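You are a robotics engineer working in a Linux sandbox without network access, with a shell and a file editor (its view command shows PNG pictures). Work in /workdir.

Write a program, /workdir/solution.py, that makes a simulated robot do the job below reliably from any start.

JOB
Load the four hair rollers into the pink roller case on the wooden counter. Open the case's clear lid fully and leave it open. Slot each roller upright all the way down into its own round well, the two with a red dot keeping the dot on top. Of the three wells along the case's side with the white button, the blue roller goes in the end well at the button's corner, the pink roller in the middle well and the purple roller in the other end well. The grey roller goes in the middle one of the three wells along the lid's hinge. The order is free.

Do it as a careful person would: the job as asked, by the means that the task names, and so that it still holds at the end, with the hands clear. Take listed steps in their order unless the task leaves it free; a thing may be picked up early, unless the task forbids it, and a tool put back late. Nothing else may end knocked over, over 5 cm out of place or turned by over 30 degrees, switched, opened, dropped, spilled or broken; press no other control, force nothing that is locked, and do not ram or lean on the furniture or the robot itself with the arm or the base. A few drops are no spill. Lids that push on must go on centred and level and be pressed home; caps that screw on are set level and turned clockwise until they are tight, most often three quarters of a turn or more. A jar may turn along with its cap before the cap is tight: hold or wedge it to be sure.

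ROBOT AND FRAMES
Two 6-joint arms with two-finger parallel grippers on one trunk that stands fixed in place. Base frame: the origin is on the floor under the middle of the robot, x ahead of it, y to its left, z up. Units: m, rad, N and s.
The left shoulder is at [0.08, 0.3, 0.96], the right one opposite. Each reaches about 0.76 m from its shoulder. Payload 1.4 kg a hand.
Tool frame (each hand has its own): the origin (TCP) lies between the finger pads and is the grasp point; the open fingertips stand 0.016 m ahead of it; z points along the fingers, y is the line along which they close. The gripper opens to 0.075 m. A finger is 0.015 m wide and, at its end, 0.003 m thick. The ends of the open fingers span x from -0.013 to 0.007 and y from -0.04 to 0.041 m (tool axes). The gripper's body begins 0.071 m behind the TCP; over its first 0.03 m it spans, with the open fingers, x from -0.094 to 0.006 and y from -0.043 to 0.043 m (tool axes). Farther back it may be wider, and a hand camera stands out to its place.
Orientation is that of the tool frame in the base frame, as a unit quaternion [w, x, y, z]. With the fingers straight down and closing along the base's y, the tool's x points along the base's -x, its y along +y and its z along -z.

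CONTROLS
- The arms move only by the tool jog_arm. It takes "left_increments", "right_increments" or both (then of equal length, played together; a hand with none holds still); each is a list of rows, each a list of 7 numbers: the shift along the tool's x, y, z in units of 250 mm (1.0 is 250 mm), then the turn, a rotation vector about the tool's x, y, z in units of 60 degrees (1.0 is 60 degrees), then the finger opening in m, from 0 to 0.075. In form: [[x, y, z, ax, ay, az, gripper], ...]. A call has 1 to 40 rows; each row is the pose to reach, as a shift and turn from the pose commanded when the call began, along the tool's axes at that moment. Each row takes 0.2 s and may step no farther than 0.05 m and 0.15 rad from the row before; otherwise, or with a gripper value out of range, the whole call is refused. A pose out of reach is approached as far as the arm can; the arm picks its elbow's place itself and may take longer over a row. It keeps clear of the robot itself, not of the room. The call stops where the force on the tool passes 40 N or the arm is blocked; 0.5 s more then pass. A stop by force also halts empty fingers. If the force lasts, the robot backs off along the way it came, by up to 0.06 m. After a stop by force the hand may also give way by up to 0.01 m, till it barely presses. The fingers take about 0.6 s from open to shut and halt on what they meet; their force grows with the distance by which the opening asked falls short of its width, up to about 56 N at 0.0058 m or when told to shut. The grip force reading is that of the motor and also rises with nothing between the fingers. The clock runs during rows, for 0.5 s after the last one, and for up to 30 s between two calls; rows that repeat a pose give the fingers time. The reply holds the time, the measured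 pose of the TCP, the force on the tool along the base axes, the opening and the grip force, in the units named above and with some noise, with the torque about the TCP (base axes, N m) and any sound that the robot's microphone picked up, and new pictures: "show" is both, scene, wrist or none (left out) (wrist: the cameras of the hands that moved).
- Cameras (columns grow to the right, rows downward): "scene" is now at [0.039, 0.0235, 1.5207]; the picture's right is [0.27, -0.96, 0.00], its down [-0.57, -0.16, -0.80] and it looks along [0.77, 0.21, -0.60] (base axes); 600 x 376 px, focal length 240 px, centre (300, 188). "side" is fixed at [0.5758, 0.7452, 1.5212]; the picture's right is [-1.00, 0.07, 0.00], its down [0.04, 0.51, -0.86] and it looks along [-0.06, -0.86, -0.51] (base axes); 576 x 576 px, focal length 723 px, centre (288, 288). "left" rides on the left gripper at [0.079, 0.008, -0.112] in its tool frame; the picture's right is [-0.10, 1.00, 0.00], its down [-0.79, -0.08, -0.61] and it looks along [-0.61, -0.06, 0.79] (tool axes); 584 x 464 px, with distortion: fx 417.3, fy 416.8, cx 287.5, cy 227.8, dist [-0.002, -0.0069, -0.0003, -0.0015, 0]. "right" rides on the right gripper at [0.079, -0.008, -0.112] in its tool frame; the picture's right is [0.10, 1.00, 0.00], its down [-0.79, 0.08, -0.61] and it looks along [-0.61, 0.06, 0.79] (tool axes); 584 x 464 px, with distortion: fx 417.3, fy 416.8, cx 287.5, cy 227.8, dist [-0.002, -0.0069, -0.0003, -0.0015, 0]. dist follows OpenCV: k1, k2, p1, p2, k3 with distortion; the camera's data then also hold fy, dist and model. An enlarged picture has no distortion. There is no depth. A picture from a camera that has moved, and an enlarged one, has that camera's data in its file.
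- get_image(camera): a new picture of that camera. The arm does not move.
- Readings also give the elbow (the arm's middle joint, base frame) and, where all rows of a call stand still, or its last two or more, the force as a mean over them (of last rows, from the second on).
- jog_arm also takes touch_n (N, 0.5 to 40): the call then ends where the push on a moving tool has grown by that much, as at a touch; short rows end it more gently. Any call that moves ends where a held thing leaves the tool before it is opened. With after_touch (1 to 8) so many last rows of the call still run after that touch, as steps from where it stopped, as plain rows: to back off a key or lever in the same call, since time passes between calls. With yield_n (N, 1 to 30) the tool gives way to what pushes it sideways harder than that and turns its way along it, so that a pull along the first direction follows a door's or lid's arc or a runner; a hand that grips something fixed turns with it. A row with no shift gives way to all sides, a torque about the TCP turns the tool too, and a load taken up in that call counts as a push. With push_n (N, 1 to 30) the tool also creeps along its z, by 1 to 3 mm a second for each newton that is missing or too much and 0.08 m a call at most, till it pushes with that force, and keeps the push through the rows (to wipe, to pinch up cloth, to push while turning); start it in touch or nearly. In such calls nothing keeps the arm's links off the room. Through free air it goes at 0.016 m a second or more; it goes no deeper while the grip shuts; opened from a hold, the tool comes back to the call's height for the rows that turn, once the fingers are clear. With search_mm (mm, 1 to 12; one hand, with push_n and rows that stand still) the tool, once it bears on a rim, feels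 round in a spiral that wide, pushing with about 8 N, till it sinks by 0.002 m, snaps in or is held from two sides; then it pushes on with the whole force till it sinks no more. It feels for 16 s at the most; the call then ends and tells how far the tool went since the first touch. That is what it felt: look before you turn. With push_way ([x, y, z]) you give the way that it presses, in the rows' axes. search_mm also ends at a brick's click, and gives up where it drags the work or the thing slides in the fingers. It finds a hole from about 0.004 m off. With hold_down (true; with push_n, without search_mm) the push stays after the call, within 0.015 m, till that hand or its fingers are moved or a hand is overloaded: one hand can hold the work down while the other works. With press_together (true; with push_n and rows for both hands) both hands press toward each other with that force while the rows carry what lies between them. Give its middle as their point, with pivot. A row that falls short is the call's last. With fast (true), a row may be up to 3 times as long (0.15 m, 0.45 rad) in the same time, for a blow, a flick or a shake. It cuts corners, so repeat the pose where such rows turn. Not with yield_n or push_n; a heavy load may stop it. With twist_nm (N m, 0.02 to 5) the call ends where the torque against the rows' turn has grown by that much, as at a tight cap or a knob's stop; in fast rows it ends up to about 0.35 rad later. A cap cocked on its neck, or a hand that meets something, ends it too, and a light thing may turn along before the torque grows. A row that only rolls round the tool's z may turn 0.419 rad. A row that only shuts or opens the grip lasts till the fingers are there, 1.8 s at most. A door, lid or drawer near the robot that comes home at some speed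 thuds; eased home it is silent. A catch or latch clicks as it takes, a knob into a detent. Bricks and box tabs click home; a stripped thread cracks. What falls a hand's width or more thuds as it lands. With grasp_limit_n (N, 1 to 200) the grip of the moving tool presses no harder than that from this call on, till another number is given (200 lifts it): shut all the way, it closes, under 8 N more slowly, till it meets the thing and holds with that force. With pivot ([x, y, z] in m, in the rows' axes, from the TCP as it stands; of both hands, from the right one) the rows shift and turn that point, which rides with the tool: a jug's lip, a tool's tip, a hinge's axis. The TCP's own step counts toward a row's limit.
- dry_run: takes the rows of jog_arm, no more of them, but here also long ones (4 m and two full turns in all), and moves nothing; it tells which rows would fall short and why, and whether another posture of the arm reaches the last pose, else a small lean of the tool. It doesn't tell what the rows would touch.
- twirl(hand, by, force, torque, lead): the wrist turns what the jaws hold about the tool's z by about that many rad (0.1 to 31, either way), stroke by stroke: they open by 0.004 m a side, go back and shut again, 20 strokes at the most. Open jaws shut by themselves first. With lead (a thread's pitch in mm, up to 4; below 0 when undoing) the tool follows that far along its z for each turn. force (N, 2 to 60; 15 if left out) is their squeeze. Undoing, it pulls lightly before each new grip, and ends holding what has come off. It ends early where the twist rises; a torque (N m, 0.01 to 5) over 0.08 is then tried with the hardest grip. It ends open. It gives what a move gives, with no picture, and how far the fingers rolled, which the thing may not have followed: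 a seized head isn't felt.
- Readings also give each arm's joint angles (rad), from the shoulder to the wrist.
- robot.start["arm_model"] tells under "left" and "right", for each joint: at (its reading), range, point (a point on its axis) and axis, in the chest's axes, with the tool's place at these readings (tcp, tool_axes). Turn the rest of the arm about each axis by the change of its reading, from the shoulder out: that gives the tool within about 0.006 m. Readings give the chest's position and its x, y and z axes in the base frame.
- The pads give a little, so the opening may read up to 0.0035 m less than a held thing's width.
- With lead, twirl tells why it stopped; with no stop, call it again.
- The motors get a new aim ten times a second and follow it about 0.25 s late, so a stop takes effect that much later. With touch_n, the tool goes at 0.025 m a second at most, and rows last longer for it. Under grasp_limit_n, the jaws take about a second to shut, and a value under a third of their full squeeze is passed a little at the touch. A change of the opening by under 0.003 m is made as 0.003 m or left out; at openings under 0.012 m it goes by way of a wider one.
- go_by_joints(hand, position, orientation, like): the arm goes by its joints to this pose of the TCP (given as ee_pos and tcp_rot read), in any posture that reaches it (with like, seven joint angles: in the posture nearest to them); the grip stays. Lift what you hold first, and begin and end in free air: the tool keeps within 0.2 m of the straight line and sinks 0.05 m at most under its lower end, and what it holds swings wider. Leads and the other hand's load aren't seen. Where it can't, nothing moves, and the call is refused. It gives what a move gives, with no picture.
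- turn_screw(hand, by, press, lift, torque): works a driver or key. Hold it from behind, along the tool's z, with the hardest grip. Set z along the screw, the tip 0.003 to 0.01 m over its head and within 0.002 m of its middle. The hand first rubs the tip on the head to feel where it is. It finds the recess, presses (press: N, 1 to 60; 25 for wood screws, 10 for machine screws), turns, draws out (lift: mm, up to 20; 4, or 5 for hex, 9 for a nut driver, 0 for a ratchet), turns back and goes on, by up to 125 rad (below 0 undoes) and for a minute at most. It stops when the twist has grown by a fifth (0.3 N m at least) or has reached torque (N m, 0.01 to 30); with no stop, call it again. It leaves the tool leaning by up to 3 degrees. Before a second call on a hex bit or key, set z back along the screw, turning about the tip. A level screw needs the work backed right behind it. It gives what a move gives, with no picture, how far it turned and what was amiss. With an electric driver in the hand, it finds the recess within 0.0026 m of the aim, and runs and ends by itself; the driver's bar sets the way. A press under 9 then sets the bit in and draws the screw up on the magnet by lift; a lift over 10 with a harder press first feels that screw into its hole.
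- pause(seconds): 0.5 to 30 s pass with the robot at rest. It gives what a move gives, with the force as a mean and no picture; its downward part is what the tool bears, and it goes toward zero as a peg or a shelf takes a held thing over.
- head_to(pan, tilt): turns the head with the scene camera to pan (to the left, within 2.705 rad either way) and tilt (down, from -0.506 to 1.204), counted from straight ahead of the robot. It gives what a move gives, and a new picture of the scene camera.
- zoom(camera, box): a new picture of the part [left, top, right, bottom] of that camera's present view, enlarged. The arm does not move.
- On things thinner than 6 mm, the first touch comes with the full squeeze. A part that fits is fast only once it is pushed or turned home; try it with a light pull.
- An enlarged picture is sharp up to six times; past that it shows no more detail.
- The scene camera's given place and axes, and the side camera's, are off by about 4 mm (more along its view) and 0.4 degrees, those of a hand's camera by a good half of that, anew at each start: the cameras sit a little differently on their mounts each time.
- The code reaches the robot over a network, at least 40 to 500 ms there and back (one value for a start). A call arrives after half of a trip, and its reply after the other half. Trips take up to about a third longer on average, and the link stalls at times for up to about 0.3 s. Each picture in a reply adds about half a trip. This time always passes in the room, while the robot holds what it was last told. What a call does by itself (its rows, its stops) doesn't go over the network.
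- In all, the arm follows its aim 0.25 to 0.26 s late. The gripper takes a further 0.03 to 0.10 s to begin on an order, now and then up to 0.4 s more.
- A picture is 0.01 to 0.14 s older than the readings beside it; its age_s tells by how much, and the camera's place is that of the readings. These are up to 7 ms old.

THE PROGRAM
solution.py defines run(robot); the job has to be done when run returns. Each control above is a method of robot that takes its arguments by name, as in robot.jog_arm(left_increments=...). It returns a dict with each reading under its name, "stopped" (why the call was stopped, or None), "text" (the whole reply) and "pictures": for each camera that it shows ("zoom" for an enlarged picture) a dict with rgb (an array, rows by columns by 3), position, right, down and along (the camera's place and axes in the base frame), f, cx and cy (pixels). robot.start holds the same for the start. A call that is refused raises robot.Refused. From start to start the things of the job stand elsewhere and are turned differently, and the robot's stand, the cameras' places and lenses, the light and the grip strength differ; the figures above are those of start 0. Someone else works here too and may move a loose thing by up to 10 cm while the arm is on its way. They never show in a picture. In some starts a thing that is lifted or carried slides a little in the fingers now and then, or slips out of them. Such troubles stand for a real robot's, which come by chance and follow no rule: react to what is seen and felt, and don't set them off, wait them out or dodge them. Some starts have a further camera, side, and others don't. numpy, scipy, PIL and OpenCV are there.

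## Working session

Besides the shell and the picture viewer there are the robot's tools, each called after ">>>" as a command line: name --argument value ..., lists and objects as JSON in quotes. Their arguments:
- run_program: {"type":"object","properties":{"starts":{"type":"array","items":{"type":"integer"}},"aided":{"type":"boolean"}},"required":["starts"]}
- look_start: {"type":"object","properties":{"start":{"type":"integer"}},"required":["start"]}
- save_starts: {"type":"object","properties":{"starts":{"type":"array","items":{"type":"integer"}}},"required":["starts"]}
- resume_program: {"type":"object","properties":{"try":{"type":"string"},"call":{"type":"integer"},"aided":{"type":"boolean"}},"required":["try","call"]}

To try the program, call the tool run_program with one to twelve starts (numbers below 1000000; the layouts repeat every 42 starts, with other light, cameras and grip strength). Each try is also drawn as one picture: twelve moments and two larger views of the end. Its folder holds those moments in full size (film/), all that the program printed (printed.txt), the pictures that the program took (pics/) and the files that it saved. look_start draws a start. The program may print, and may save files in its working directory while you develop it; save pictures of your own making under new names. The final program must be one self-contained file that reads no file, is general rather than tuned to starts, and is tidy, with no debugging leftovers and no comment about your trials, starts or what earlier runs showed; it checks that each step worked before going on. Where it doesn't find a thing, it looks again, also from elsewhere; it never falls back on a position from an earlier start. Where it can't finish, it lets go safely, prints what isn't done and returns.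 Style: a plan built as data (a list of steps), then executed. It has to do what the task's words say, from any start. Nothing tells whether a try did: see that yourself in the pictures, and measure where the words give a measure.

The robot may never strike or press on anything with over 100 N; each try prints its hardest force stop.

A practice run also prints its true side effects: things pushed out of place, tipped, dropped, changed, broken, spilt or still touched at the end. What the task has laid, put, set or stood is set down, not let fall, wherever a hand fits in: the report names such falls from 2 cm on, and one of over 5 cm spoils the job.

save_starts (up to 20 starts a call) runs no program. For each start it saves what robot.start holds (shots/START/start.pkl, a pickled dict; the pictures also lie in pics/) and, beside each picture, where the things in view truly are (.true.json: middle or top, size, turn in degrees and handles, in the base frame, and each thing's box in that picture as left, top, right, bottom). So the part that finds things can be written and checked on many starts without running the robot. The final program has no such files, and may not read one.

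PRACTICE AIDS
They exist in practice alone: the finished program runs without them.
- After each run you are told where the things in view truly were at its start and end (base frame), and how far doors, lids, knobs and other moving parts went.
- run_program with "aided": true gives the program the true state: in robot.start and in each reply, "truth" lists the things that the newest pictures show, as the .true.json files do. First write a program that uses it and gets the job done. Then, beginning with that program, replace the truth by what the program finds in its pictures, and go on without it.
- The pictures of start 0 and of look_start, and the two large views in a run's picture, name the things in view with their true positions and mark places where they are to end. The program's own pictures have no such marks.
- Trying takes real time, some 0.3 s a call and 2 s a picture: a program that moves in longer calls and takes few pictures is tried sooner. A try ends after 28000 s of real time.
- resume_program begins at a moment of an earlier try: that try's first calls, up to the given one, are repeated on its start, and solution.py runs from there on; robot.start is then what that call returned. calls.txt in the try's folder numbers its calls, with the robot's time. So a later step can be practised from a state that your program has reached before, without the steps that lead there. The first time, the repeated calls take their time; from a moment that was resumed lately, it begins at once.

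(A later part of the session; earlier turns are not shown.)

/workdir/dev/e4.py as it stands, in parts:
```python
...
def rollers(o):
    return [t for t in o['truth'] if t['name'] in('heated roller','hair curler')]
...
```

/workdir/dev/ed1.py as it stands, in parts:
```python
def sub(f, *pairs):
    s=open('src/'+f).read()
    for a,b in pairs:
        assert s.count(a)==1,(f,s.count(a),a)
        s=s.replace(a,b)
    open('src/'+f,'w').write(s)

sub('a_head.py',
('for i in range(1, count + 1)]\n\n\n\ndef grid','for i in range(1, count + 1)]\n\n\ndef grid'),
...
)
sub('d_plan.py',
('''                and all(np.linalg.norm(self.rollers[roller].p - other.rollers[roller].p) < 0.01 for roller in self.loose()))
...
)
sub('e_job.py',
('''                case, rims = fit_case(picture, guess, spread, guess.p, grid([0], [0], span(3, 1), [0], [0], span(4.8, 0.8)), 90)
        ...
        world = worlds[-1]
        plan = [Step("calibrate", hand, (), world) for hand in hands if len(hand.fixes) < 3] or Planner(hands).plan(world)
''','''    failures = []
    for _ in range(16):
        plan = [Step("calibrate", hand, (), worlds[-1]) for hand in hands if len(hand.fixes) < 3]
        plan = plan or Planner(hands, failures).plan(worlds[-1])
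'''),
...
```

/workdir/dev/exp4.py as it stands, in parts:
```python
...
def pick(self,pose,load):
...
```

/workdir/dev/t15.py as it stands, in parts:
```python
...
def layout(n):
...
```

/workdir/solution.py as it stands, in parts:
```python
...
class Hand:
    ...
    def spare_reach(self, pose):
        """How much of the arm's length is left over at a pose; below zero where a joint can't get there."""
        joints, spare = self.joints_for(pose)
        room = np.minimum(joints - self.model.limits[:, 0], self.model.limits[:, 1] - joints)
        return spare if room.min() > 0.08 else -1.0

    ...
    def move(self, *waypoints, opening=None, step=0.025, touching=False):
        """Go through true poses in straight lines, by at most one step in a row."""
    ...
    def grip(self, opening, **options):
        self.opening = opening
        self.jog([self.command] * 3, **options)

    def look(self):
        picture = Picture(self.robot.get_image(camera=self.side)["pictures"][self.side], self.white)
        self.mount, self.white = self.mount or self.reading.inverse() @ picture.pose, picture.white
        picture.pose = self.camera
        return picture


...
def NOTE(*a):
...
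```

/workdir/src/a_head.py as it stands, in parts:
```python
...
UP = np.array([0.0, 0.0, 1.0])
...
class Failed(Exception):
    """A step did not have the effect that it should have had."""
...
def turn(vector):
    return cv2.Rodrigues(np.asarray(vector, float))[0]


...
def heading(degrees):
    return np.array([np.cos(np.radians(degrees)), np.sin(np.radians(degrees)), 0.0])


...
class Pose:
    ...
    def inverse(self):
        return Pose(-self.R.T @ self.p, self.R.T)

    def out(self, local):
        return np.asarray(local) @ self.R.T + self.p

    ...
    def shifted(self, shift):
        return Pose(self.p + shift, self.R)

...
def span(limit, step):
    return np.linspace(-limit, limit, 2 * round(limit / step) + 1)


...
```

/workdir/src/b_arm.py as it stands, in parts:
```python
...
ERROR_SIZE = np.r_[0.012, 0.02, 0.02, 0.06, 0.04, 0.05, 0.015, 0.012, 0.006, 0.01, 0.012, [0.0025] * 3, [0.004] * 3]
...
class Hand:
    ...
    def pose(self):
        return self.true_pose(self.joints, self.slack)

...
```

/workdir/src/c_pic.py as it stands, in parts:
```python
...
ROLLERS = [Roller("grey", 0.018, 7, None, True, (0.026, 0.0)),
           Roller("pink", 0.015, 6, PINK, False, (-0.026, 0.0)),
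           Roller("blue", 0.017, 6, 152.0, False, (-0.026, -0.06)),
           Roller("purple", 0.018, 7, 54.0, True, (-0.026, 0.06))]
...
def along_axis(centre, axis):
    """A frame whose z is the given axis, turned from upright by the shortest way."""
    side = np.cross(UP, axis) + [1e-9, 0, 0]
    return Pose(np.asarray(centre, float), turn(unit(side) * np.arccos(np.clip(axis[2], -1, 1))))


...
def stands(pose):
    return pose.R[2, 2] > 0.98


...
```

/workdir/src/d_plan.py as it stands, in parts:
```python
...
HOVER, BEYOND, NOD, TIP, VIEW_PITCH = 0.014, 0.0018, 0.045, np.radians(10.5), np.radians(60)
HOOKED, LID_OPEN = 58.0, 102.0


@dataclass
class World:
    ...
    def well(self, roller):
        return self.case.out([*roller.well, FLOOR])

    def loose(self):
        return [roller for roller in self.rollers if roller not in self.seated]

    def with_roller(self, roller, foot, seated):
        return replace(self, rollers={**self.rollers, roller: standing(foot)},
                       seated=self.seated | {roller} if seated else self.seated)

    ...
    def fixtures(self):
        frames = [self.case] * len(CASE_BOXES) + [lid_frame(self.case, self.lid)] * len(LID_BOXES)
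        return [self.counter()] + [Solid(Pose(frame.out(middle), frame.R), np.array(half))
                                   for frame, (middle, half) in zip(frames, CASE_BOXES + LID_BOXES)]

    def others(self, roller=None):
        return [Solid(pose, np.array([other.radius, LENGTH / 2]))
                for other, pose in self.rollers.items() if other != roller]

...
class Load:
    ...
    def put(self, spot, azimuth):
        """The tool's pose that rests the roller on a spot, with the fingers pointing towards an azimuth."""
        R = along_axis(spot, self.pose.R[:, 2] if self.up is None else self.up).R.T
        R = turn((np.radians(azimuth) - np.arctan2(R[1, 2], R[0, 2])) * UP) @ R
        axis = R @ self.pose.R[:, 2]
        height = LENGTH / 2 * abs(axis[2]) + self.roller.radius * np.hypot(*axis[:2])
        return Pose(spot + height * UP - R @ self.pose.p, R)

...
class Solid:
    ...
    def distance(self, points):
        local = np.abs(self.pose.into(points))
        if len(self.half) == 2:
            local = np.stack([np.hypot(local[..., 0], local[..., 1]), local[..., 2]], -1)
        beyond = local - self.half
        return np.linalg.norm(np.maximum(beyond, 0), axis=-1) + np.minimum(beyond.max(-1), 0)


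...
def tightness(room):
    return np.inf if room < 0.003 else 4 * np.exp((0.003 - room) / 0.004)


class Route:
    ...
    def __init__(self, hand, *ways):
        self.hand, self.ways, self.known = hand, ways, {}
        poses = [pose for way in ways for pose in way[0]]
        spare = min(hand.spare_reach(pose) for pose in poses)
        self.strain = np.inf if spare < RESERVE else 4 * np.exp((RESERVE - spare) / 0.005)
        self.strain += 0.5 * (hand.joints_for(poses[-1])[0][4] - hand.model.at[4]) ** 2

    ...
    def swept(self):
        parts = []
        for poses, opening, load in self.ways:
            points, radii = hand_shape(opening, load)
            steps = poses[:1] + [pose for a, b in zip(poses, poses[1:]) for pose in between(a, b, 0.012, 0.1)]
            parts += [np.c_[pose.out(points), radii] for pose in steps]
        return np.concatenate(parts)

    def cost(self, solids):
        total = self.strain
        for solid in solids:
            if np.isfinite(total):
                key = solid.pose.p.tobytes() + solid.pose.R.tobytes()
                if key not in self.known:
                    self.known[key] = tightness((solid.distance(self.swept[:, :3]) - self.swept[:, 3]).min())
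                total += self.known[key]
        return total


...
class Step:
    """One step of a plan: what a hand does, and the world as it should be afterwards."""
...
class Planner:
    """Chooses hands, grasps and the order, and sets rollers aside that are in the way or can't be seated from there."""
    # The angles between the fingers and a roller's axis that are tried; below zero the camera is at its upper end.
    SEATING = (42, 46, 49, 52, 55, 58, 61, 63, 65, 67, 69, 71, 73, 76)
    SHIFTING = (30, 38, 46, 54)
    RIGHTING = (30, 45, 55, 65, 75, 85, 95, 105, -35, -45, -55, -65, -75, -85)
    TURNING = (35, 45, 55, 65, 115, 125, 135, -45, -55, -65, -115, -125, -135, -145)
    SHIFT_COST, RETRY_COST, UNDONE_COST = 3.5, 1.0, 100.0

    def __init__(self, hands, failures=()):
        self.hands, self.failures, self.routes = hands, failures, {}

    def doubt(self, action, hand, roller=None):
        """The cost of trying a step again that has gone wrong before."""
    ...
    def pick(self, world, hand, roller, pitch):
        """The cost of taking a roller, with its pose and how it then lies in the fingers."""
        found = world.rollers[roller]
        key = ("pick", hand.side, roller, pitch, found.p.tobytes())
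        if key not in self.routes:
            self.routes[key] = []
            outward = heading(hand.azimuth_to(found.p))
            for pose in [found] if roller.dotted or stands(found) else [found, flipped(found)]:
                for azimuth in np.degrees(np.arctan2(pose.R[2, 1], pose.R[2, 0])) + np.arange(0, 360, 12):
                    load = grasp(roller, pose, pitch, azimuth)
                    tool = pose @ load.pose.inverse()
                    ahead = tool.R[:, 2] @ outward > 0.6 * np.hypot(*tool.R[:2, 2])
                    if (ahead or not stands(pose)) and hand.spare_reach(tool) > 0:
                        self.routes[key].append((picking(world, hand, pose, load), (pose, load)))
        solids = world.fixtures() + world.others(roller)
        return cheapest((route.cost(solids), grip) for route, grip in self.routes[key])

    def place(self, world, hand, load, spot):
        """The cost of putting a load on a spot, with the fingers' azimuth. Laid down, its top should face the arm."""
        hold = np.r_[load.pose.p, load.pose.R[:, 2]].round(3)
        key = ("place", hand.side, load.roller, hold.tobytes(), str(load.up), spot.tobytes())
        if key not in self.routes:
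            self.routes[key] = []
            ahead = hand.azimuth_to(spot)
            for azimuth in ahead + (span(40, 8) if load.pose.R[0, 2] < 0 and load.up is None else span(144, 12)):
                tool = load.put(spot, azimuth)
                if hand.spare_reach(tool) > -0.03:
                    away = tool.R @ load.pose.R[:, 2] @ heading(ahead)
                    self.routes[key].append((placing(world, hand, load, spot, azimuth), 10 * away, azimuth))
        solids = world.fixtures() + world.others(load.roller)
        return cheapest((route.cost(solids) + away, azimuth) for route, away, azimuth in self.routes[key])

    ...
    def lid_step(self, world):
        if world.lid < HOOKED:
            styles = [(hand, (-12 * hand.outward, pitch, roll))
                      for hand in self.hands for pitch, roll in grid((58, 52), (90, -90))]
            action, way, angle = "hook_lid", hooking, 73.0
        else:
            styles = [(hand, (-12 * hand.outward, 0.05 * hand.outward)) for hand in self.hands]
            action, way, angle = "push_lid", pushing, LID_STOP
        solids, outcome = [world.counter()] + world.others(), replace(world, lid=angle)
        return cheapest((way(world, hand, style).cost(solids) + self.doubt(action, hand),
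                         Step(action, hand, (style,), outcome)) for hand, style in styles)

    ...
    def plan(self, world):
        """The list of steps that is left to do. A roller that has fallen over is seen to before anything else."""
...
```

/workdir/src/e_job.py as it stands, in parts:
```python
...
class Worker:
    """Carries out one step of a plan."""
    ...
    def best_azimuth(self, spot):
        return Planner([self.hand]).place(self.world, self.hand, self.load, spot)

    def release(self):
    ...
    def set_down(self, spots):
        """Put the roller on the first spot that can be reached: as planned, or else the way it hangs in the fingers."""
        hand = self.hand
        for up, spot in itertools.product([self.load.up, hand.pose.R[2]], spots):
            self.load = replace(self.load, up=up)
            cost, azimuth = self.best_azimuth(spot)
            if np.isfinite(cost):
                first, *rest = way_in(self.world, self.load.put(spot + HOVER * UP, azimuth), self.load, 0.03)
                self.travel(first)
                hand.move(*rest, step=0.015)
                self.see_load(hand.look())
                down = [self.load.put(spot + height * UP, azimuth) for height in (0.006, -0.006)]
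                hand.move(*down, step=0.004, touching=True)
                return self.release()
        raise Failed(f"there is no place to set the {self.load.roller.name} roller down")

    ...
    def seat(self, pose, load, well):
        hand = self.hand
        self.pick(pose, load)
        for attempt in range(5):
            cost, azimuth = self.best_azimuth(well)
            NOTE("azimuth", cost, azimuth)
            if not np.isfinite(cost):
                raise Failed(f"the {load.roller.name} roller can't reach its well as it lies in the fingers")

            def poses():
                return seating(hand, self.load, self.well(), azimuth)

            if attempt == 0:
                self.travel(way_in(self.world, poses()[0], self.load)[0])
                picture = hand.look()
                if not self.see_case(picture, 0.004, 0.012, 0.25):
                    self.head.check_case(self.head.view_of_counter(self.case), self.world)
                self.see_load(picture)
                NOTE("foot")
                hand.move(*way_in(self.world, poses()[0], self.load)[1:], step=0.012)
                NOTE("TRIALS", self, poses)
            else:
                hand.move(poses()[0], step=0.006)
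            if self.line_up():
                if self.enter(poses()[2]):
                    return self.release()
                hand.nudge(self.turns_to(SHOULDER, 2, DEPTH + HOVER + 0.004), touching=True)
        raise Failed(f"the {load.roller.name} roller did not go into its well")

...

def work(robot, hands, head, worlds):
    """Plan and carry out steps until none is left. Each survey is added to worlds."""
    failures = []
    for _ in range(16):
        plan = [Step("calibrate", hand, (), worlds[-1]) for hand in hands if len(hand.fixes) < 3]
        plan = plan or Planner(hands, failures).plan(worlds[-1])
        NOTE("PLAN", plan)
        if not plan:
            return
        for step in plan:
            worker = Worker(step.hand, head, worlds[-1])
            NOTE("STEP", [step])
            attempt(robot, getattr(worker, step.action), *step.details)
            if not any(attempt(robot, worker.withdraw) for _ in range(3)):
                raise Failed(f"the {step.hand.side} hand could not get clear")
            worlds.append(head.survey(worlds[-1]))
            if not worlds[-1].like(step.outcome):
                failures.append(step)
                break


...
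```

>>> run_program --starts '[26,27,28]' --aided true

```text
start 26: the program ran to its end; ended at 519 s after 253 calls; force stops 0; side effects: none; picture: runs/029_start26/film.png
truly, at the start (base frame, m): heated roller set lid middle [0.689, 0.04, 0.938], turned to -0.0 degrees (shut 0.0, open 105.0); heated roller middle [0.524, 0.114, 0.88], turned 84.0 degrees; back middle roller well top [0.736, 0.04, 0.885], turned -90.0 degrees; heated roller middle [0.558, 0.17, 0.88], turned 24.0 degrees; front left roller well top [0.684, 0.1, 0.885], turned -90.0 degrees; hair curler middle [0.599, -0.059, 0.88], turned -142.0 degrees; front middle roller well top [0.684, 0.04, 0.885], turned -90.0 degrees; hair curler middle [0.543, -0.197, 0.88], turned 104.0 degrees; front right roller well top [0.684, -0.02, 0.885], turned -90.0 degrees; morning pill organiser Saturday lid middle [0.524, 0.428, 0.872], turned to -0.0 degrees (shut 0.0, open 115.0); morning pill organiser Friday lid middle [0.523, 0.459, 0.872], turned to -0.0 degrees (shut 0.0, open 115.0); morning pill organiser Thursday lid middle [0.522, 0.49, 0.872], turned to -0.0 degrees (shut 0.0, open 115.0); morning pill organiser middle [0.525, 0.49, 0.86], turned -88.0 degrees; face cloth middle [0.595, -0.43, 0.855], its own corners [[0.474, -0.374, 0.853], [0.474, -0.377, 0.859], [0.713, -0.379, 0.859], [0.714, -0.376, 0.853]], 59% lying open; morning pill organiser Wednesday lid middle [0.521, 0.521, 0.872], turned to -0.0 degrees (shut 0.0, open 115.0); morning pill organiser Tuesday lid middle [0.52, 0.552, 0.872], turned to -0.0 degrees (shut 0.0, open 115.0)
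truly, at the end (base frame, m): heated roller set lid middle [0.771, 0.04, 1.046], turned to 105.0 degrees (shut 0.0, open 105.0); heated roller middle [0.735, 0.04, 0.915], turned 123.0 degrees; back middle roller well top [0.735, 0.04, 0.885], turned -90.0 degrees; heated roller middle [0.682, 0.1, 0.915], turned 20.0 degrees; front left roller well top [0.683, 0.1, 0.885], turned -90.0 degrees; hair curler middle [0.684, 0.042, 0.915], turned -122.0 degrees; front middle roller well top [0.683, 0.04, 0.885], turned -90.0 degrees; hair curler middle [0.684, -0.02, 0.915], turned 112.0 degrees; front right roller well top [0.683, -0.02, 0.885], turned -90.0 degrees; morning pill organiser Sunday lid middle [0.525, 0.397, 0.872], turned to -0.0 degrees (shut 0.0, open 115.0); morning pill organiser Saturday lid middle [0.524, 0.428, 0.872], turned to -0.0 degrees (shut 0.0, open 115.0); morning pill organiser Friday lid middle [0.523, 0.459, 0.872], turned to -0.0 degrees (shut 0.0, open 115.0); morning pill organiser Thursday lid middle [0.522, 0.49, 0.872], turned to -0.0 degrees (shut 0.0, open 115.0); morning pill organiser middle [0.525, 0.49, 0.86], turned -88.0 degrees; saline cap middle [0.61, 0.49, 0.972], turned -90.0 degrees; face cloth middle [0.595, -0.43, 0.855], its own corners [[0.474, -0.374, 0.853], [0.474, -0.377, 0.859], [0.713, -0.379, 0.859], [0.714, -0.376, 0.853]], 59% lying open
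truly, parts that move: heated roller set lid turns from 0 (shut) to 105 (open) degrees: -0 at the start, -0 to 105 on the way, 105 at the end; morning pill organiser Saturday lid turns from 0 (shut) to 115 (open) degrees: -0 at the start, -0 to -0 on the way, -0 at the end; morning pill organiser Friday lid turns from 0 (shut) to 115 (open) degrees: -0 at the start, -0 to -0 on the way, -0 at the end; morning pill organiser Thursday lid turns from 0 (shut) to 115 (open) degrees: -0 at the start, -0 to -0 on the way, -0 at the end; morning pill organiser Wednesday lid turns from 0 (shut) to 115 (open) degrees: -0 at the start, -0 to -0 on the way, -0 at the end; morning pill organiser Tuesday lid turns from 0 (shut) to 115 (open) degrees: -0 at the start, -0 to -0 on the way, -0 at the end; morning pill organiser Sunday lid turns from 0 (shut) to 115 (open) degrees: -0 at the start, -0 to -0 on the way, -0 at the end; heated roller set power button slides from 0 (shut) to 3 (open) mm: -0 at the start, -0 to -0 on the way, -0 at the end
let go for practice
let go for practice
Done: the lid is open and each roller is in its well

start 27: the program ran to its end; ended at 511 s after 270 calls; force stops 0; side effects: none; picture: runs/029_start27/film.png
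truly, at the start (base frame, m): heated roller set lid middle [0.689, -0.06, 0.938], turned to -0.0 degrees (shut 0.0, open 105.0); heated roller middle [0.548, -0.004, 0.88], turned 16.0 degrees; back middle roller well top [0.736, -0.06, 0.885], turned -90.0 degrees; heated roller middle [0.597, 0.079, 0.88], turned 31.0 degrees; front left roller well top [0.684, 0.0, 0.885], turned -90.0 degrees; hair curler middle [0.579, -0.105, 0.88], turned 83.0 degrees; front middle roller well top [0.684, -0.06, 0.885], turned -90.0 degrees; hair curler middle [0.636, -0.203, 0.88], turned -171.0 degrees; front right roller well top [0.684, -0.12, 0.885], turned -90.0 degrees; morning pill organiser Sunday lid middle [0.525, 0.297, 0.872], turned to -0.0 degrees (shut 0.0, open 115.0); morning pill organiser Saturday lid middle [0.524, 0.328, 0.872], turned to -0.0 degrees (shut 0.0, open 115.0); morning pill organiser Friday lid middle [0.523, 0.359, 0.872], turned to -0.0 degrees (shut 0.0, open 115.0); morning pill organiser middle [0.525, 0.39, 0.86], turned -88.0 degrees; morning pill organiser Wednesday lid middle [0.521, 0.421, 0.872], turned to -0.0 degrees (shut 0.0, open 115.0); morning pill organiser Tuesday lid middle [0.52, 0.452, 0.872], turned to -0.0 degrees (shut 0.0, open 115.0); morning pill organiser Monday lid middle [0.519, 0.483, 0.872], turned to -0.0 degrees (shut 0.0, open 115.0)
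truly, at the end (base frame, m): heated roller set lid middle [0.772, -0.06, 1.046], turned to 105.0 degrees (shut 0.0, open 105.0); heated roller middle [0.736, -0.06, 0.915], turned -20.0 degrees; back middle roller well top [0.736, -0.06, 0.885], turned -90.0 degrees; heated roller middle [0.684, 0.0, 0.915], turned 42.0 degrees; front left roller well top [0.684, 0.0, 0.885], turned -90.0 degrees; hair curler middle [0.685, -0.062, 0.915], turned -39.0 degrees; front middle roller well top [0.684, -0.06, 0.885], turned -90.0 degrees; hair curler middle [0.685, -0.12, 0.915], turned 155.0 degrees; front right roller well top [0.684, -0.12, 0.885], turned -90.0 degrees; morning pill organiser Thursday lid middle [0.522, 0.39, 0.872], turned to -0.0 degrees (shut 0.0, open 115.0); morning pill organiser Wednesday lid middle [0.521, 0.421, 0.872], turned to -0.0 degrees (shut 0.0, open 115.0); morning pill organiser Friday lid middle [0.523, 0.359, 0.872], turned to -0.0 degrees (shut 0.0, open 115.0); morning pill organiser Tuesday lid middle [0.52, 0.452, 0.872], turned to -0.0 degrees (shut 0.0, open 115.0); morning pill organiser Saturday lid middle [0.524, 0.328, 0.872], turned to -0.0 degrees (shut 0.0, open 115.0); morning pill organiser middle [0.525, 0.39, 0.86], turned -88.0 degrees; morning pill organiser Sunday lid middle [0.525, 0.297, 0.872], turned to -0.0 degrees (shut 0.0, open 115.0)
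truly, parts that move: heated roller set lid turns from 0 (shut) to 105 (open) degrees: -0 at the start, -0 to 105 on the way, 105 at the end; morning pill organiser Sunday lid turns from 0 (shut) to 115 (open) degrees: -0 at the start, -0 to -0 on the way, -0 at the end; morning pill organiser Saturday lid turns from 0 (shut) to 115 (open) degrees: -0 at the start, -0 to -0 on the way, -0 at the end; morning pill organiser Friday lid turns from 0 (shut) to 115 (open) degrees: -0 at the start, -0 to -0 on the way, -0 at the end; morning pill organiser Wednesday lid turns from 0 (shut) to 115 (open) degrees: -0 at the start, -0 to -0 on the way, -0 at the end; morning pill organiser Tuesday lid turns from 0 (shut) to 115 (open) degrees: -0 at the start, -0 to -0 on the way, -0 at the end; morning pill organiser Monday lid turns from 0 (shut) to 115 (open) degrees: -0 at the start, -0 to -0 on the way, -0 at the end; morning pill organiser Thursday lid turns from 0 (shut) to 115 (open) degrees: -0 at the start, -0 to -0 on the way, -0 at the end
let go for practice
let go for practice
Done: the lid is open and each roller is in its well

start 28: the program ran to its end; ended at 429 s after 201 calls; force stops 0; side effects: none; picture: runs/029_start28/film.png
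truly, at the start (base frame, m): heated roller set lid middle [0.689, 0.04, 0.938], turned to -0.0 degrees (shut 0.0, open 105.0); heated roller middle [0.505, 0.02, 0.88], turned -160.0 degrees; back middle roller well top [0.736, 0.04, 0.885], turned -90.0 degrees; heated roller middle [0.593, 0.213, 0.88], turned 173.0 degrees; front left roller well top [0.684, 0.1, 0.885], turned -90.0 degrees; hair curler middle [0.613, 0.103, 0.88], turned 170.0 degrees; front middle roller well top [0.684, 0.04, 0.885], turned -90.0 degrees; hair curler middle [0.606, -0.101, 0.88], turned -138.0 degrees; front right roller well top [0.684, -0.02, 0.885], turned -90.0 degrees; morning pill organiser Sunday lid middle [0.525, 0.397, 0.872], turned to -0.0 degrees (shut 0.0, open 115.0); morning pill organiser Saturday lid middle [0.524, 0.428, 0.872], turned to -0.0 degrees (shut 0.0, open 115.0); morning pill organiser Friday lid middle [0.523, 0.459, 0.872], turned to -0.0 degrees (shut 0.0, open 115.0); morning pill organiser Thursday lid middle [0.522, 0.49, 0.872], turned to -0.0 degrees (shut 0.0, open 115.0); morning pill organiser middle [0.525, 0.49, 0.86], turned -88.0 degrees; face cloth middle [0.595, -0.43, 0.855], its own corners [[0.474, -0.374, 0.853], [0.474, -0.377, 0.859], [0.713, -0.379, 0.859], [0.714, -0.376, 0.853]], 59% lying open; morning pill organiser Wednesday lid middle [0.521, 0.521, 0.872], turned to -0.0 degrees (shut 0.0, open 115.0)
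truly, at the end (base frame, m): heated roller set lid middle [0.772, 0.04, 1.046], turned to 105.0 degrees (shut 0.0, open 105.0); heated roller middle [0.736, 0.04, 0.915], turned 140.0 degrees; back middle roller well top [0.736, 0.04, 0.885], turned -90.0 degrees; heated roller middle [0.593, 0.213, 0.88], turned 173.0 degrees; front left roller well top [0.684, 0.1, 0.885], turned -90.0 degrees; hair curler middle [0.584, 0.162, 0.864], turned -36.0 degrees; front middle roller well top [0.684, 0.04, 0.885], turned -90.0 degrees; hair curler middle [0.684, -0.02, 0.915], turned -148.0 degrees; front right roller well top [0.684, -0.02, 0.885], turned -90.0 degrees; morning pill organiser Sunday lid middle [0.525, 0.397, 0.872], turned to -0.0 degrees (shut 0.0, open 115.0); morning pill organiser Saturday lid middle [0.524, 0.428, 0.872], turned to -0.0 degrees (shut 0.0, open 115.0); morning pill organiser Friday lid middle [0.523, 0.459, 0.872], turned to -0.0 degrees (shut 0.0, open 115.0); morning pill organiser middle [0.525, 0.49, 0.86], turned -88.0 degrees; saline cap middle [0.61, 0.49, 0.972], turned -90.0 degrees; face cloth middle [0.595, -0.43, 0.855], its own corners [[0.474, -0.374, 0.853], [0.474, -0.377, 0.859], [0.713, -0.379, 0.859], [0.714, -0.376, 0.853]], 59% lying open; saline bottle middle [0.61, 0.49, 0.909], turned -90.0 degrees
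truly, parts that move: heated roller set lid turns from 0 (shut) to 105 (open) degrees: -0 at the start, -0 to 105 on the way, 105 at the end; morning pill organiser Sunday lid turns from 0 (shut) to 115 (open) degrees: -0 at the start, -0 to -0 on the way, -0 at the end; morning pill organiser Saturday lid turns from 0 (shut) to 115 (open) degrees: -0 at the start, -0 to -0 on the way, -0 at the end; morning pill organiser Friday lid turns from 0 (shut) to 115 (open) degrees: -0 at the start, -0 to -0 on the way, -0 at the end; morning pill organiser Thursday lid turns from 0 (shut) to 115 (open) degrees: -0 at the start, -0 to -0 on the way, -0 at the end; morning pill organiser Wednesday lid turns from 0 (shut) to 115 (open) degrees: -0 at the start, -0 to -0 on the way, -0 at the end; morning pill organiser Tuesday lid turns from 0 (shut) to 115 (open) degrees: -0 at the start, -0 to -0 on the way, -0 at the end; heated roller set power button slides from 0 (shut) to 3 (open) mm: -0 at the start, -0 to -0 on the way, -0 at the end
let go for practice
let go for practice
Not done: the pink roller is not in its well; the purple roller is not in its well
```

```bash
cd /workdir && for r in runs/029_*; do echo "== $r"; grep -E "PLAN|FAILED|DROP|STEP|found|gap" $r/out.txt | tail -n +8 | cut -c1-220; done
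```

```text
== runs/029_start26
[34] PLAN (hook_lid:l push_lid:l seat:l:grey67 seat:l:purple49 seat:r:pink58 seat:r:blue49) 
[34] STEP (hook_lid:l) 
[54] STEP (push_lid:l) 
[65] STEP (seat:l:grey67) 
[73] gap 34.2 
[79] DROP grey (([0.495 0.091 0.880] 0) ([0.558 0.170 0.880] 0) ([0.599 -0.059 0.880] 0) ([0.543 -0.197 0.880] 0)) 
[79] FAILED let go for practice 
[84] found grey 0.845 ([0.486 0.095 0.878] [0.007 -0.002 1.000]) 
[84] PLAN (seat:l:grey67 seat:l:purple49 seat:r:pink58 seat:r:blue49) 
[84] STEP (seat:l:grey67) 
[92] gap 34.6 
[125] STEP (seat:l:purple49) 
[133] gap 33.8 
[139] DROP purple (([0.736 0.041 0.915] 0) ([0.575 0.187 0.880] 0) ([0.599 -0.059 0.880] 0) ([0.543 -0.197 0.880] 0)) 
[139] FAILED let go for practice 
[144] found purple 0.913 ([0.565 0.190 0.879] [0.000 -0.002 1.000]) 
[144] PLAN (seat:r:purple65 seat:r:pink58 seat:r:blue49) 
[144] STEP (seat:r:purple65) 
[152] gap 33.8 
[182] STEP (seat:r:pink58) 
[191] gap 27.4 
[214] STEP (seat:r:blue49) 
[222] gap 32.7 
[253] PLAN () 
== runs/029_start27
[34] PLAN (hook_lid:r push_lid:r seat:r:grey65 seat:r:pink55 seat:r:blue46 seat:l:purple58) 
[34] STEP (hook_lid:r) 
[54] STEP (push_lid:r) 
[65] STEP (seat:r:grey65) 
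[73] gap 34.7 
[79] DROP grey (([0.526 0.017 0.880] 0) ([0.597 0.079 0.880] 0) ([0.579 -0.105 0.880] 0) ([0.636 -0.203 0.880] 0)) 
[79] FAILED let go for practice 
[84] found grey 0.882 ([0.532 0.011 0.886] [-0.011 0.000 1.000]) 
[84] PLAN (seat:r:grey65 seat:r:pink55 seat:r:blue46 seat:l:purple58) 
[84] STEP (seat:r:grey65) 
[92] gap 34.4 
[125] STEP (seat:r:pink55) 
[133] gap 27.2 
[139] DROP pink (([0.736 -0.060 0.915] 0) ([0.597 0.079 0.880] 0) ([0.538 -0.163 0.864] 90) ([0.636 -0.203 0.880] 0)) 
[139] FAILED let go for practice 
[144] found pink 0.934 ([0.543 -0.168 0.869] [-0.968 0.251 0.011]) 
[144] PLAN (set_aside:r:pink-45) 
[144] STEP (set_aside:r:pink-45) 
[152] gap 27.2 
[165] found pink 0.878 ([0.538 -0.146 0.885] [-0.007 -0.000 1.000]) 
[165] PLAN (seat:r:blue46 seat:l:pink65 seat:l:purple58) 
[165] STEP (seat:r:blue46) 
[173] gap 32.0 
[199] STEP (seat:l:pink65) 
[207] gap 27.5 
[230] STEP (seat:l:purple58) 
[238] gap 34.7 
[270] PLAN () 
== runs/029_start28
[34] PLAN (hook_lid:l push_lid:l seat:l:grey63 seat:l:pink55 seat:l:purple46 seat:r:blue55) 
[34] STEP (hook_lid:l) 
[54] STEP (push_lid:l) 
[65] STEP (seat:l:grey63) 
[73] gap 34.8 
[79] DROP grey (([0.535 0.083 0.868] 90) ([0.593 0.213 0.880] 0) ([0.613 0.103 0.880] 0) ([0.606 -0.101 0.880] 0)) 
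[79] FAILED let go for practice 
[84] found grey 0.866 ([0.539 0.082 0.863] [0.483 0.876 -0.002]) 
[84] PLAN (set_aside:l:grey95) 
[84] STEP (set_aside:l:grey95) 
[93] gap 35.4 
[106] found grey 0.845 ([0.537 -0.203 0.877] [-0.010 0.004 1.000]) 
[106] PLAN (seat:l:grey65 seat:l:pink55 seat:l:purple46 seat:r:blue55) 
[106] STEP (seat:l:grey65) 
[114] gap 35.0 
[145] STEP (seat:l:pink55) 
[153] gap 29.0 
[159] DROP pink (([0.736 0.040 0.915] 0) ([0.593 0.213 0.880] 0) ([0.584 0.162 0.864] 90) ([0.606 -0.101 0.880] 0)) 
[159] FAILED let go for practice 
[164] found pink 0.967 ([0.586 0.160 0.860] [0.600 0.800 -0.013]) 
[164] PLAN (seat:r:blue55) 
[164] STEP (seat:r:blue55) 
[173] gap 30.4 
[201] found pink 0.964 ([0.586 0.160 0.860] [0.598 0.802 -0.012]) 
[201] PLAN () 
```

```bash
cd /workdir && for r in runs/022_start9 runs/024_start16 runs/028_start23 runs/023_start2 runs/023_start8; do echo "== $r"; grep -E "FAILED|found|PLAN" $r/out.txt | cut -c1-150; done
cat > dev/t34.py <<'EOF'
# planner completeness after a moved or dropped roller
import sys; A=sys.argv[1:]; sys.argv=['x']
exec(open('dev/t15.py').read())
def simulate(hands,w):
    log=[]
    for _ in range(8):
        P=Planner(hands); plan=P.plan(w)
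        if not plan: break
        log+=list(map(d,plan))
        if plan[-1].outcome is w:
            s=plan[0]; pose,load,spot=s.details
            t=load.put(spot,P.place(w,s.hand,load,spot)[1])@load.pose
            w=replace(w,rollers={**w.rollers,s.roller:along_axis(t.p,t.R[:,2])})
        else: w=plan[-1].outcome
        if len(w.seated)==4: break
    return len(w.seated)==4,log
def case_of(mode,k):
    rng=np.random.default_rng(k)
    while True:
        n=int(rng.integers(32)); L=layout(n)
        if L: break
    hands,w=L
    for h in hands: h.errors=rng.normal(size=17)*ERROR_SIZE*0.6
    w=replace(w,lid=105.,edge=.48)
    order=[ROLLERS[0]]+[ROLLERS[i] for i in rng.permutation([1,2,3])]; j=int(rng.integers(4))
    for r in order[:j]: w=w.with_roller(r,w.well(r),True)
    r=order[j]
    while True:
        p=w.rollers[r].p+heading(rng.uniform(0,360))*(rng.uniform(.04,.1) if mode=='move' else rng.uniform(0,.08))
        if mode=='move': pose=along_axis(p,UP); gap=.01
        else: pose=along_axis([*p[:2],.85+r.radius],heading(rng.uniform(0,360))); gap=.001
        skin=pose.out([r.radius*heading(a)+h*UP for a in range(0,360,30) for h in span(.03,.01)])
        if p[0]>w.edge+.015 and min(s.distance(skin).min() for s in w.fixtures()[1:]+w.others(r))>gap: break
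    return n,r,hands,replace(w,rollers={**w.rollers,r:pose})
if len(A)==3:
    bad=0
    for k in range(int(A[1]),int(A[2])):
        n,r,hands,w=case_of(A[0],k); t0=time.time()
        ok,log=simulate(hands,w); bad+=not ok
        if not ok or len(log)>len(w.loose())+2: print(k,n,'ok' if ok else 'STUCK',r.name,(w.rollers[r].p-w.case.p).round(3)[:2],w.rollers[r].R[:2,2].round(2),len(w.loose()),' '.join(log),'%.0fs'%(time.time()-t0),flush=True)
    print(A,'stuck',bad)
EOF
(OMP_NUM_THREADS=1 timeout 550 python dev/t34.py move 0 60 > /tmp/mv.txt 2>&1 &  OMP_NUM_THREADS=1 timeout 550 python dev/t34.py drop 0 40 > /tmp/dr.txt 2>&1; wait); cat /tmp/mv.txt /tmp/dr.txt
```

```text
== runs/022_start9
[7] found grey 0.873 ([0.514 0.029 0.879] [-0.013 -0.002 1.000]) 
[8] found pink 0.911 ([0.519 -0.026 0.878] [-0.007 -0.001 1.000]) 
[9] found blue 0.980 ([0.673 -0.214 0.876] [-0.021 0.005 1.000]) 
[10] found purple 0.932 ([0.551 0.109 0.879] [-0.015 -0.005 1.000]) 
[10] PLAN (calibrate:l calibrate:r) 
[34] PLAN (hook_lid:r push_lid:r seat:r:grey61 seat:r:purple55 seat:r:pink49 seat:r:blue46) 
[67] FAILED the grey roller was moved 
[72] found grey 0.860 ([0.596 0.035 0.879] [-0.013 -0.004 1.000]) 
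[72] PLAN (seat:r:grey61 seat:r:purple55 seat:r:pink49 seat:r:blue46) 
[210] PLAN () 
== runs/024_start16
[7] found grey 0.833 ([0.548 0.075 0.879] [-0.005 0.001 1.000]) 
[8] found pink 0.844 ([0.566 -0.147 0.878] [-0.001 0.003 1.000]) 
[9] found blue 0.961 ([0.641 -0.233 0.877] [-0.013 0.008 1.000]) 
[10] found purple 0.900 ([0.595 0.175 0.879] [-0.007 -0.002 1.000]) 
[10] PLAN (calibrate:l calibrate:r) 
[34] PLAN (hook_lid:r push_lid:r seat:r:grey65 seat:l:purple49 seat:r:pink52 seat:r:blue46) 
[69] FAILED the grey roller was moved 
[74] found grey 0.867 ([0.510 0.147 0.879] [-0.002 -0.003 1.000]) 
[74] PLAN (seat:r:grey65 seat:l:purple49 seat:r:pink52 seat:r:blue46) 
[222] PLAN () 
== runs/028_start23
[7] found grey 0.870 ([0.527 0.001 0.882] [-0.004 -0.006 1.000]) 
[8] found pink 0.868 ([0.507 -0.185 0.880] [-0.022 0.008 1.000]) 
[9] found blue 0.972 ([0.571 -0.173 0.880] [-0.018 0.002 1.000]) 
[10] found purple 0.918 ([0.591 0.117 0.881] [-0.004 -0.005 1.000]) 
[10] PLAN (calibrate:l calibrate:r) 
[34] PLAN (hook_lid:r push_lid:r seat:r:grey63 seat:r:blue49 seat:l:pink58 seat:l:purple52) 
[172] FAILED the purple roller was moved 
[177] found purple 0.964 ([0.688 0.136 0.882] [-0.000 -0.003 1.000]) 
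[177] PLAN (seat:l:purple52) 
[226] PLAN () 
== runs/023_start2
[7] found grey 0.858 ([0.508 -0.004 0.876] [-0.002 0.002 1.000]) 
[8] found pink 0.858 ([0.587 -0.193 0.876] [0.003 0.001 1.000]) 
[9] found blue 0.771 ([0.650 -0.219 0.875] [-0.005 0.001 1.000]) 
[10] found purple 0.965 ([0.572 0.119 0.876] [-0.007 0.001 1.000]) 
[10] PLAN (calibrate:l calibrate:r) 
[34] PLAN (hook_lid:r push_lid:r seat:r:grey65 seat:l:purple49 seat:r:pink52 seat:r:blue46) 
[229] PLAN () 
== runs/023_start8
[7] found grey 0.825 ([0.521 0.023 0.882] [-0.003 -0.001 1.000]) 
[8] found pink 0.847 ([0.533 -0.053 0.882] [0.002 -0.001 1.000]) 
[9] found blue 0.962 ([0.535 -0.168 0.880] [-0.016 0.005 1.000]) 
[10] found purple 0.896 ([0.572 0.144 0.882] [-0.006 -0.001 1.000]) 
[10] PLAN (calibrate:l calibrate:r) 
[23] found grey 0.830 ([0.521 0.023 0.882] [-0.002 -0.000 1.000]) 
[36] found grey 0.823 ([0.521 0.023 0.882] [-0.004 -0.001 1.000]) 
[36] PLAN (hook_lid:r push_lid:r seat:l:grey69 seat:r:pink58 seat:r:blue49 seat:l:purple52) 
[57] found grey 0.834 ([0.521 0.023 0.882] [-0.003 -0.001 1.000]) 
[69] found grey 0.829 ([0.521 0.023 0.882] [-0.003 -0.002 1.000]) 
[79] FAILED the grey roller can't reach its well as it lies in the fingers 
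[91] found grey 0.840 ([0.583 0.025 0.882] [0.000 -0.004 1.000]) 
[91] PLAN (seat:l:grey69 seat:r:pink58 seat:l:purple52 seat:r:blue49) 
[286] PLAN () 
['move', '0', '60'] stuck 0
7 30 STUCK purple [-0.071  0.139] [0.56 0.83] 3 seat:r:bl49 seat:l:pi52 38s
18 28 STUCK pink [-0.087  0.072] [-0.14 -0.99] 1  6s
22 24 STUCK purple [-0.112  0.134] [0.39 0.92] 2 seat:l:pi52 17s
['drop', '0', '40'] stuck 3
```

```bash
cd /workdir && cat > dev/t35.py <<'EOF'
import sys; sys.argv=['x']
exec(open('dev/t34.py').read().replace("A=sys.argv[1:]","A=[]"))
def why(hands,w):
    for r in w.loose():
        for h in hands:
            P=Planner(hands); out=[]
            for pitch in ([10,20,30,38,46,54,62] if stands(w.rollers[r]) else sorted(set(P.RIGHTING+P.TURNING))):
                P.pick(w,h,r,pitch); best=(-1,)
                for route,(pose,load) in P.routes[("pick",h.side,r,pitch,w.rollers[r].p.tobytes())]:
                    if np.isfinite(route.strain):
                        rm=[(s.distance(route.swept[:,:3])-route.swept[:,3]).min() for s in w.fixtures()+w.others(r)]
                        best=max(best,(min(rm),int(np.argmin(rm))))
                if best[0]>-0.012: out.append('%d:%.1f(%d)'%(pitch,best[0]*1000,best[1]))
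            print(' ',r.name,h.side,*out)
hands,w=layout(28); w=replace(w,lid=105.,edge=.48)
for n in('grey','blue'): w=w.with_roller(RL[n],w.well(RL[n]),True)
w.rollers[RL['pink']]=along_axis([.584,.162,.865],np.array([.6,.8,0]))
print(28); why(hands,w)
for k in(7,18,22):
    n,r,hands,w=case_of('drop',k)
    for o in w.loose():
        if o!=r: w=w.with_roller(o,w.well(o),True)
    print(k); why(hands,w)
EOF
python dev/t35.py
```

```text
28
  pink left -135:0.3(12) -125:0.3(12) -115:0.3(12) -85:-1.4(0) -75:0.3(12) -65:0.3(12) -55:0.3(12) -45:0.3(12) -35:0.3(12) 45:0.3(12) 55:0.3(12) 65:0.3(12) 75:0.3(12) 85:0.3(12) 95:-3.3(12) 105:-8.9(12) 115:-4.9(12) 125:0.3(12) 135:0.3(12)
  pink right -45:-6.6(0) -35:0.3(12)
  purple left 30:1.8(10) 38:1.8(10) 46:1.8(10) 54:1.8(10) 62:1.8(10)
  purple right
7
  purple left -125:-1.2(0) -115:-0.9(0) -85:0.3(0) -75:-10.7(0) 75:-8.4(0) 85:-4.3(0) 95:-4.2(0) 105:-0.3(0) 115:-0.7(0) 125:-0.9(0) 135:-0.9(0)
  purple right
18
  pink left -125:-8.3(1) -115:-6.6(0) -85:-4.5(1) -75:-6.0(0) -65:-7.8(1) -55:-7.8(1) -45:-7.6(1) -35:-7.2(1) 55:-9.2(1) 65:-8.0(1) 75:-6.1(0) 85:-5.5(0) 95:-5.5(0) 105:-4.6(1) 115:-4.9(1) 125:-5.3(1) 135:-5.6(1)
  pink right -75:-11.1(0) -65:-9.4(0) -55:-6.6(0) -45:-6.6(0) -35:-4.7(1) 115:-11.3(0) 125:-9.5(0) 135:-7.8(1)
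22
  purple left -125:-1.2(0) -115:-0.9(0) -85:0.3(0) -75:-0.3(0) -65:-0.7(0) -55:-11.0(0) 55:-7.4(0) 65:-5.3(0) 75:-0.4(0) 85:0.3(0) 95:0.3(0) 105:-0.3(0) 115:-0.7(0) 125:-0.9(0) 135:-0.9(0)
  purple right 125:-11.0(0) 135:-5.3(0)
```

```bash
cd /workdir && cat > dev/ed2.py <<'EOF'
exec(open('dev/ed1.py').read().split("sub('a_head.py'")[0])
sub('d_plan.py',
('    def cost(self, solids):','    def cost(self, solids, leeway):'),
('tightness((solid.distance(self.swept[:, :3]) - self.swept[:, 3]).min())','tightness((solid.distance(self.swept[:, :3]) - self.swept[:, 3]).min() + leeway)'),
('''    """Chooses hands, grasps and the order, and sets rollers aside that are in the way or can't be seated from there."""
''','''    """Chooses hands, grasps and the order, and sets rollers aside that are in the way or can't be seated from there.

    With some leeway it lets the hand pass so much closer to things.
    """
'''),
('''    def __init__(self, hands, failures=()):
        self.hands, self.failures, self.routes = hands, failures, {}
''','''    def __init__(self, hands, failures=(), leeway=0.0):
        self.hands, self.failures, self.leeway, self.routes = hands, failures, leeway, {}
'''),
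('(route.cost(solids), grip)','(route.cost(solids, self.leeway), grip)'),
('(route.cost(solids) + away, azimuth) for route, away, azimuth in self.routes[key])','(route.cost(solids, self.leeway) + away, way) for route, away, way in self.routes[key])'),
('way(world, hand, style).cost(solids) + self','way(world, hand, style).cost(solids, self.leeway) + self'),
)
sub('e_job.py',
('''def work(robot, hands, head, worlds):
''','''def make_plan(hands, world, failures):
    """The list of steps that is left to do: calibrating comes first, and tight ways only where there is no other."""
    return ([Step("calibrate", hand, (), world) for hand in hands if len(hand.fixes) < 3]
            or Planner(hands, failures).plan(world) or Planner(hands, failures, leeway=0.004).plan(world))


def work(robot, hands, head, worlds):
'''),
('''        plan = [Step("calibrate", hand, (), worlds[-1]) for hand in hands if len(hand.fixes) < 3]
        plan = plan or Planner(hands, failures).plan(worlds[-1])
''','''        plan = make_plan(hands, worlds[-1], failures)
'''),
('''        return Planner([self.hand]).place(self.world, self.hand, self.load, spot)
''','''        return Planner([self.hand], leeway=0.002).place(self.world, self.hand, self.load, spot)
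'''),
)
EOF
python dev/ed2.py; sed -i 's/P=Planner(hands); plan=P.plan(w)$/P=Planner(hands); plan=P.plan(w) or Planner(hands,leeway=0.004).plan(w)/' dev/t34.py; cat >> dev/t35.py <<'EOF'
hands,w=layout(28); w=replace(w,lid=105.,edge=.48)
for n in('grey','blue'): w=w.with_roller(RL[n],w.well(RL[n]),True)
w.rollers[RL['pink']]=along_axis([.584,.162,.865],np.array([.6,.8,0]))
print(simulate(hands,w))
for k in(7,18,22):
    n,r,hands,w=case_of('drop',k); print(simulate(hands,w))
EOF
python dev/t35.py | tail -4; grep -E "azimuth|FAILED|see_held" runs/023_start8/out.txt | head -8
```

```text
(True, ['set_a:l:pi55', 'seat:l:pi49', 'seat:l:pu49'])
(True, ['seat:r:bl49', 'seat:l:pi52', 'set_a:l:pu115lay', 'set_a:l:pu125lay', 'set_a:r:pu-35', 'seat:l:pu49'])
(False, [])
(True, ['seat:l:pi52', 'set_a:l:pu85', 'seat:l:pu46'])
[79] see_held 0.625 [17.0 -0.8 6.7] 73.9 
[79] azimuth inf -57.0 
[79] FAILED the grey roller can't reach its well as it lies in the fingers 
[83] see_held 0.786 [15.2 -0.5 9.0] 68.9 
[101] see_held 0.616 [17.3 -0.3 8.5] 71.6 
[101] azimuth 3.5 -17.0 
[103] see_held 0.804 [16.6 -0.5 9.6] 70.6 
[105] see_held 0.804 [16.5 -0.5 9.3] 69.2 
```

```bash
cd /workdir && cat > dev/ed3.py <<'EOF'
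exec(open('dev/ed1.py').read().split("sub('a_head.py'")[0])
sub('d_plan.py',
('''HOOKED, LID_OPEN = 58.0, 102.0
''','''HOOKED, LID_OPEN = 58.0, 102.0
LEEWAYS = (0.0, 0.004)
'''),
)
sub('e_job.py',
('''    return ([Step("calibrate", hand, (), world) for hand in hands if len(hand.fixes) < 3]
            or Planner(hands, failures).plan(world) or Planner(hands, failures, leeway=0.004).plan(world))
''','''    plan = [Step("calibrate", hand, (), world) for hand in hands if len(hand.fixes) < 3]
    for leeway in LEEWAYS:
        plan = plan or Planner(hands, failures, leeway).plan(world)
    return plan
'''),
('''        return Planner([self.hand], leeway=0.002).place(self.world, self.hand, self.load, spot)
''','''        """Which way the fingers should point to put the load on a spot, or None if it can't be put there."""
        options = (Planner([self.hand], (), leeway).place(self.world, self.hand, self.load, spot) for leeway in LEEWAYS)
        return next((azimuth for cost, azimuth in options if np.isfinite(cost)), None)
'''),
('''            cost, azimuth = self.best_azimuth(spot)
            if np.isfinite(cost):
''','''            azimuth = self.best_azimuth(spot)
            if azimuth is not None:
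'''),
('''            cost, azimuth = self.best_azimuth(well)
            NOTE("azimuth", cost, azimuth)
            if not np.isfinite(cost):
''','''            azimuth = self.best_azimuth(well)
            NOTE("azimuth", azimuth)
            if azimuth is None:
'''),
)
EOF
python dev/ed3.py
cat > dev/exp4.py <<'EOF'

# development only: lets rollers go, to practise the recovery
_pick=Worker.pick; _dropped=set(); _R=[]
def _drop(self):
    h=self.hand; h.grip(0.06); h.grip(0.0); h.look()
    NOTE('DROP',self.load.roller.name,[(np.array(t['centre']),t['tilt']) for t in REC.last.get('truth',[]) if t['name'] in('heated roller','hair curler')])
    raise Failed('let go for practice')
def pick(self,pose,load):
    _pick(self,pose,load)
    if not _R: _R.append(np.random.default_rng(int(abs(REC.start['left_ee_pos'][0]*1e4+REC.start['right_ee_pos'][2]*1e7))+SEED))
    rng=_R[0]; r=load.roller; h=self.hand; self.late=False
    if len(_dropped)<DROPS and r not in _dropped and rng.random()<0.8:
        _dropped.add(r)
        if rng.random()<LATE:
            self.late=True; return
        tool=pose@load.pose.inverse()
        p=Pose(tool.p+rng.uniform(0.03,0.06)*UP,turn(rng.uniform(0.6,0.9)*rng.choice([-1,1])*heading(rng.uniform(0,180)))@tool.R)
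        if h.spare_reach(p)>0.01: h.move(p,step=0.012)
        _drop(self)
Worker.pick=pick
_line=Worker.line_up
def line_up(self):
    if self.late:
        h=self.hand; h.move(h.pose.shifted(_R[0].uniform([-.04,-.03,.005],[0,.03,.02])),step=0.01); _drop(self)
    return _line(self)
Worker.line_up=line_up
SEED,DROPS,LATE=1,2,0.6
EOF
sh dev/build.sh; cat dev/exp4.py >> solution.py
```

```text
(no output)
```

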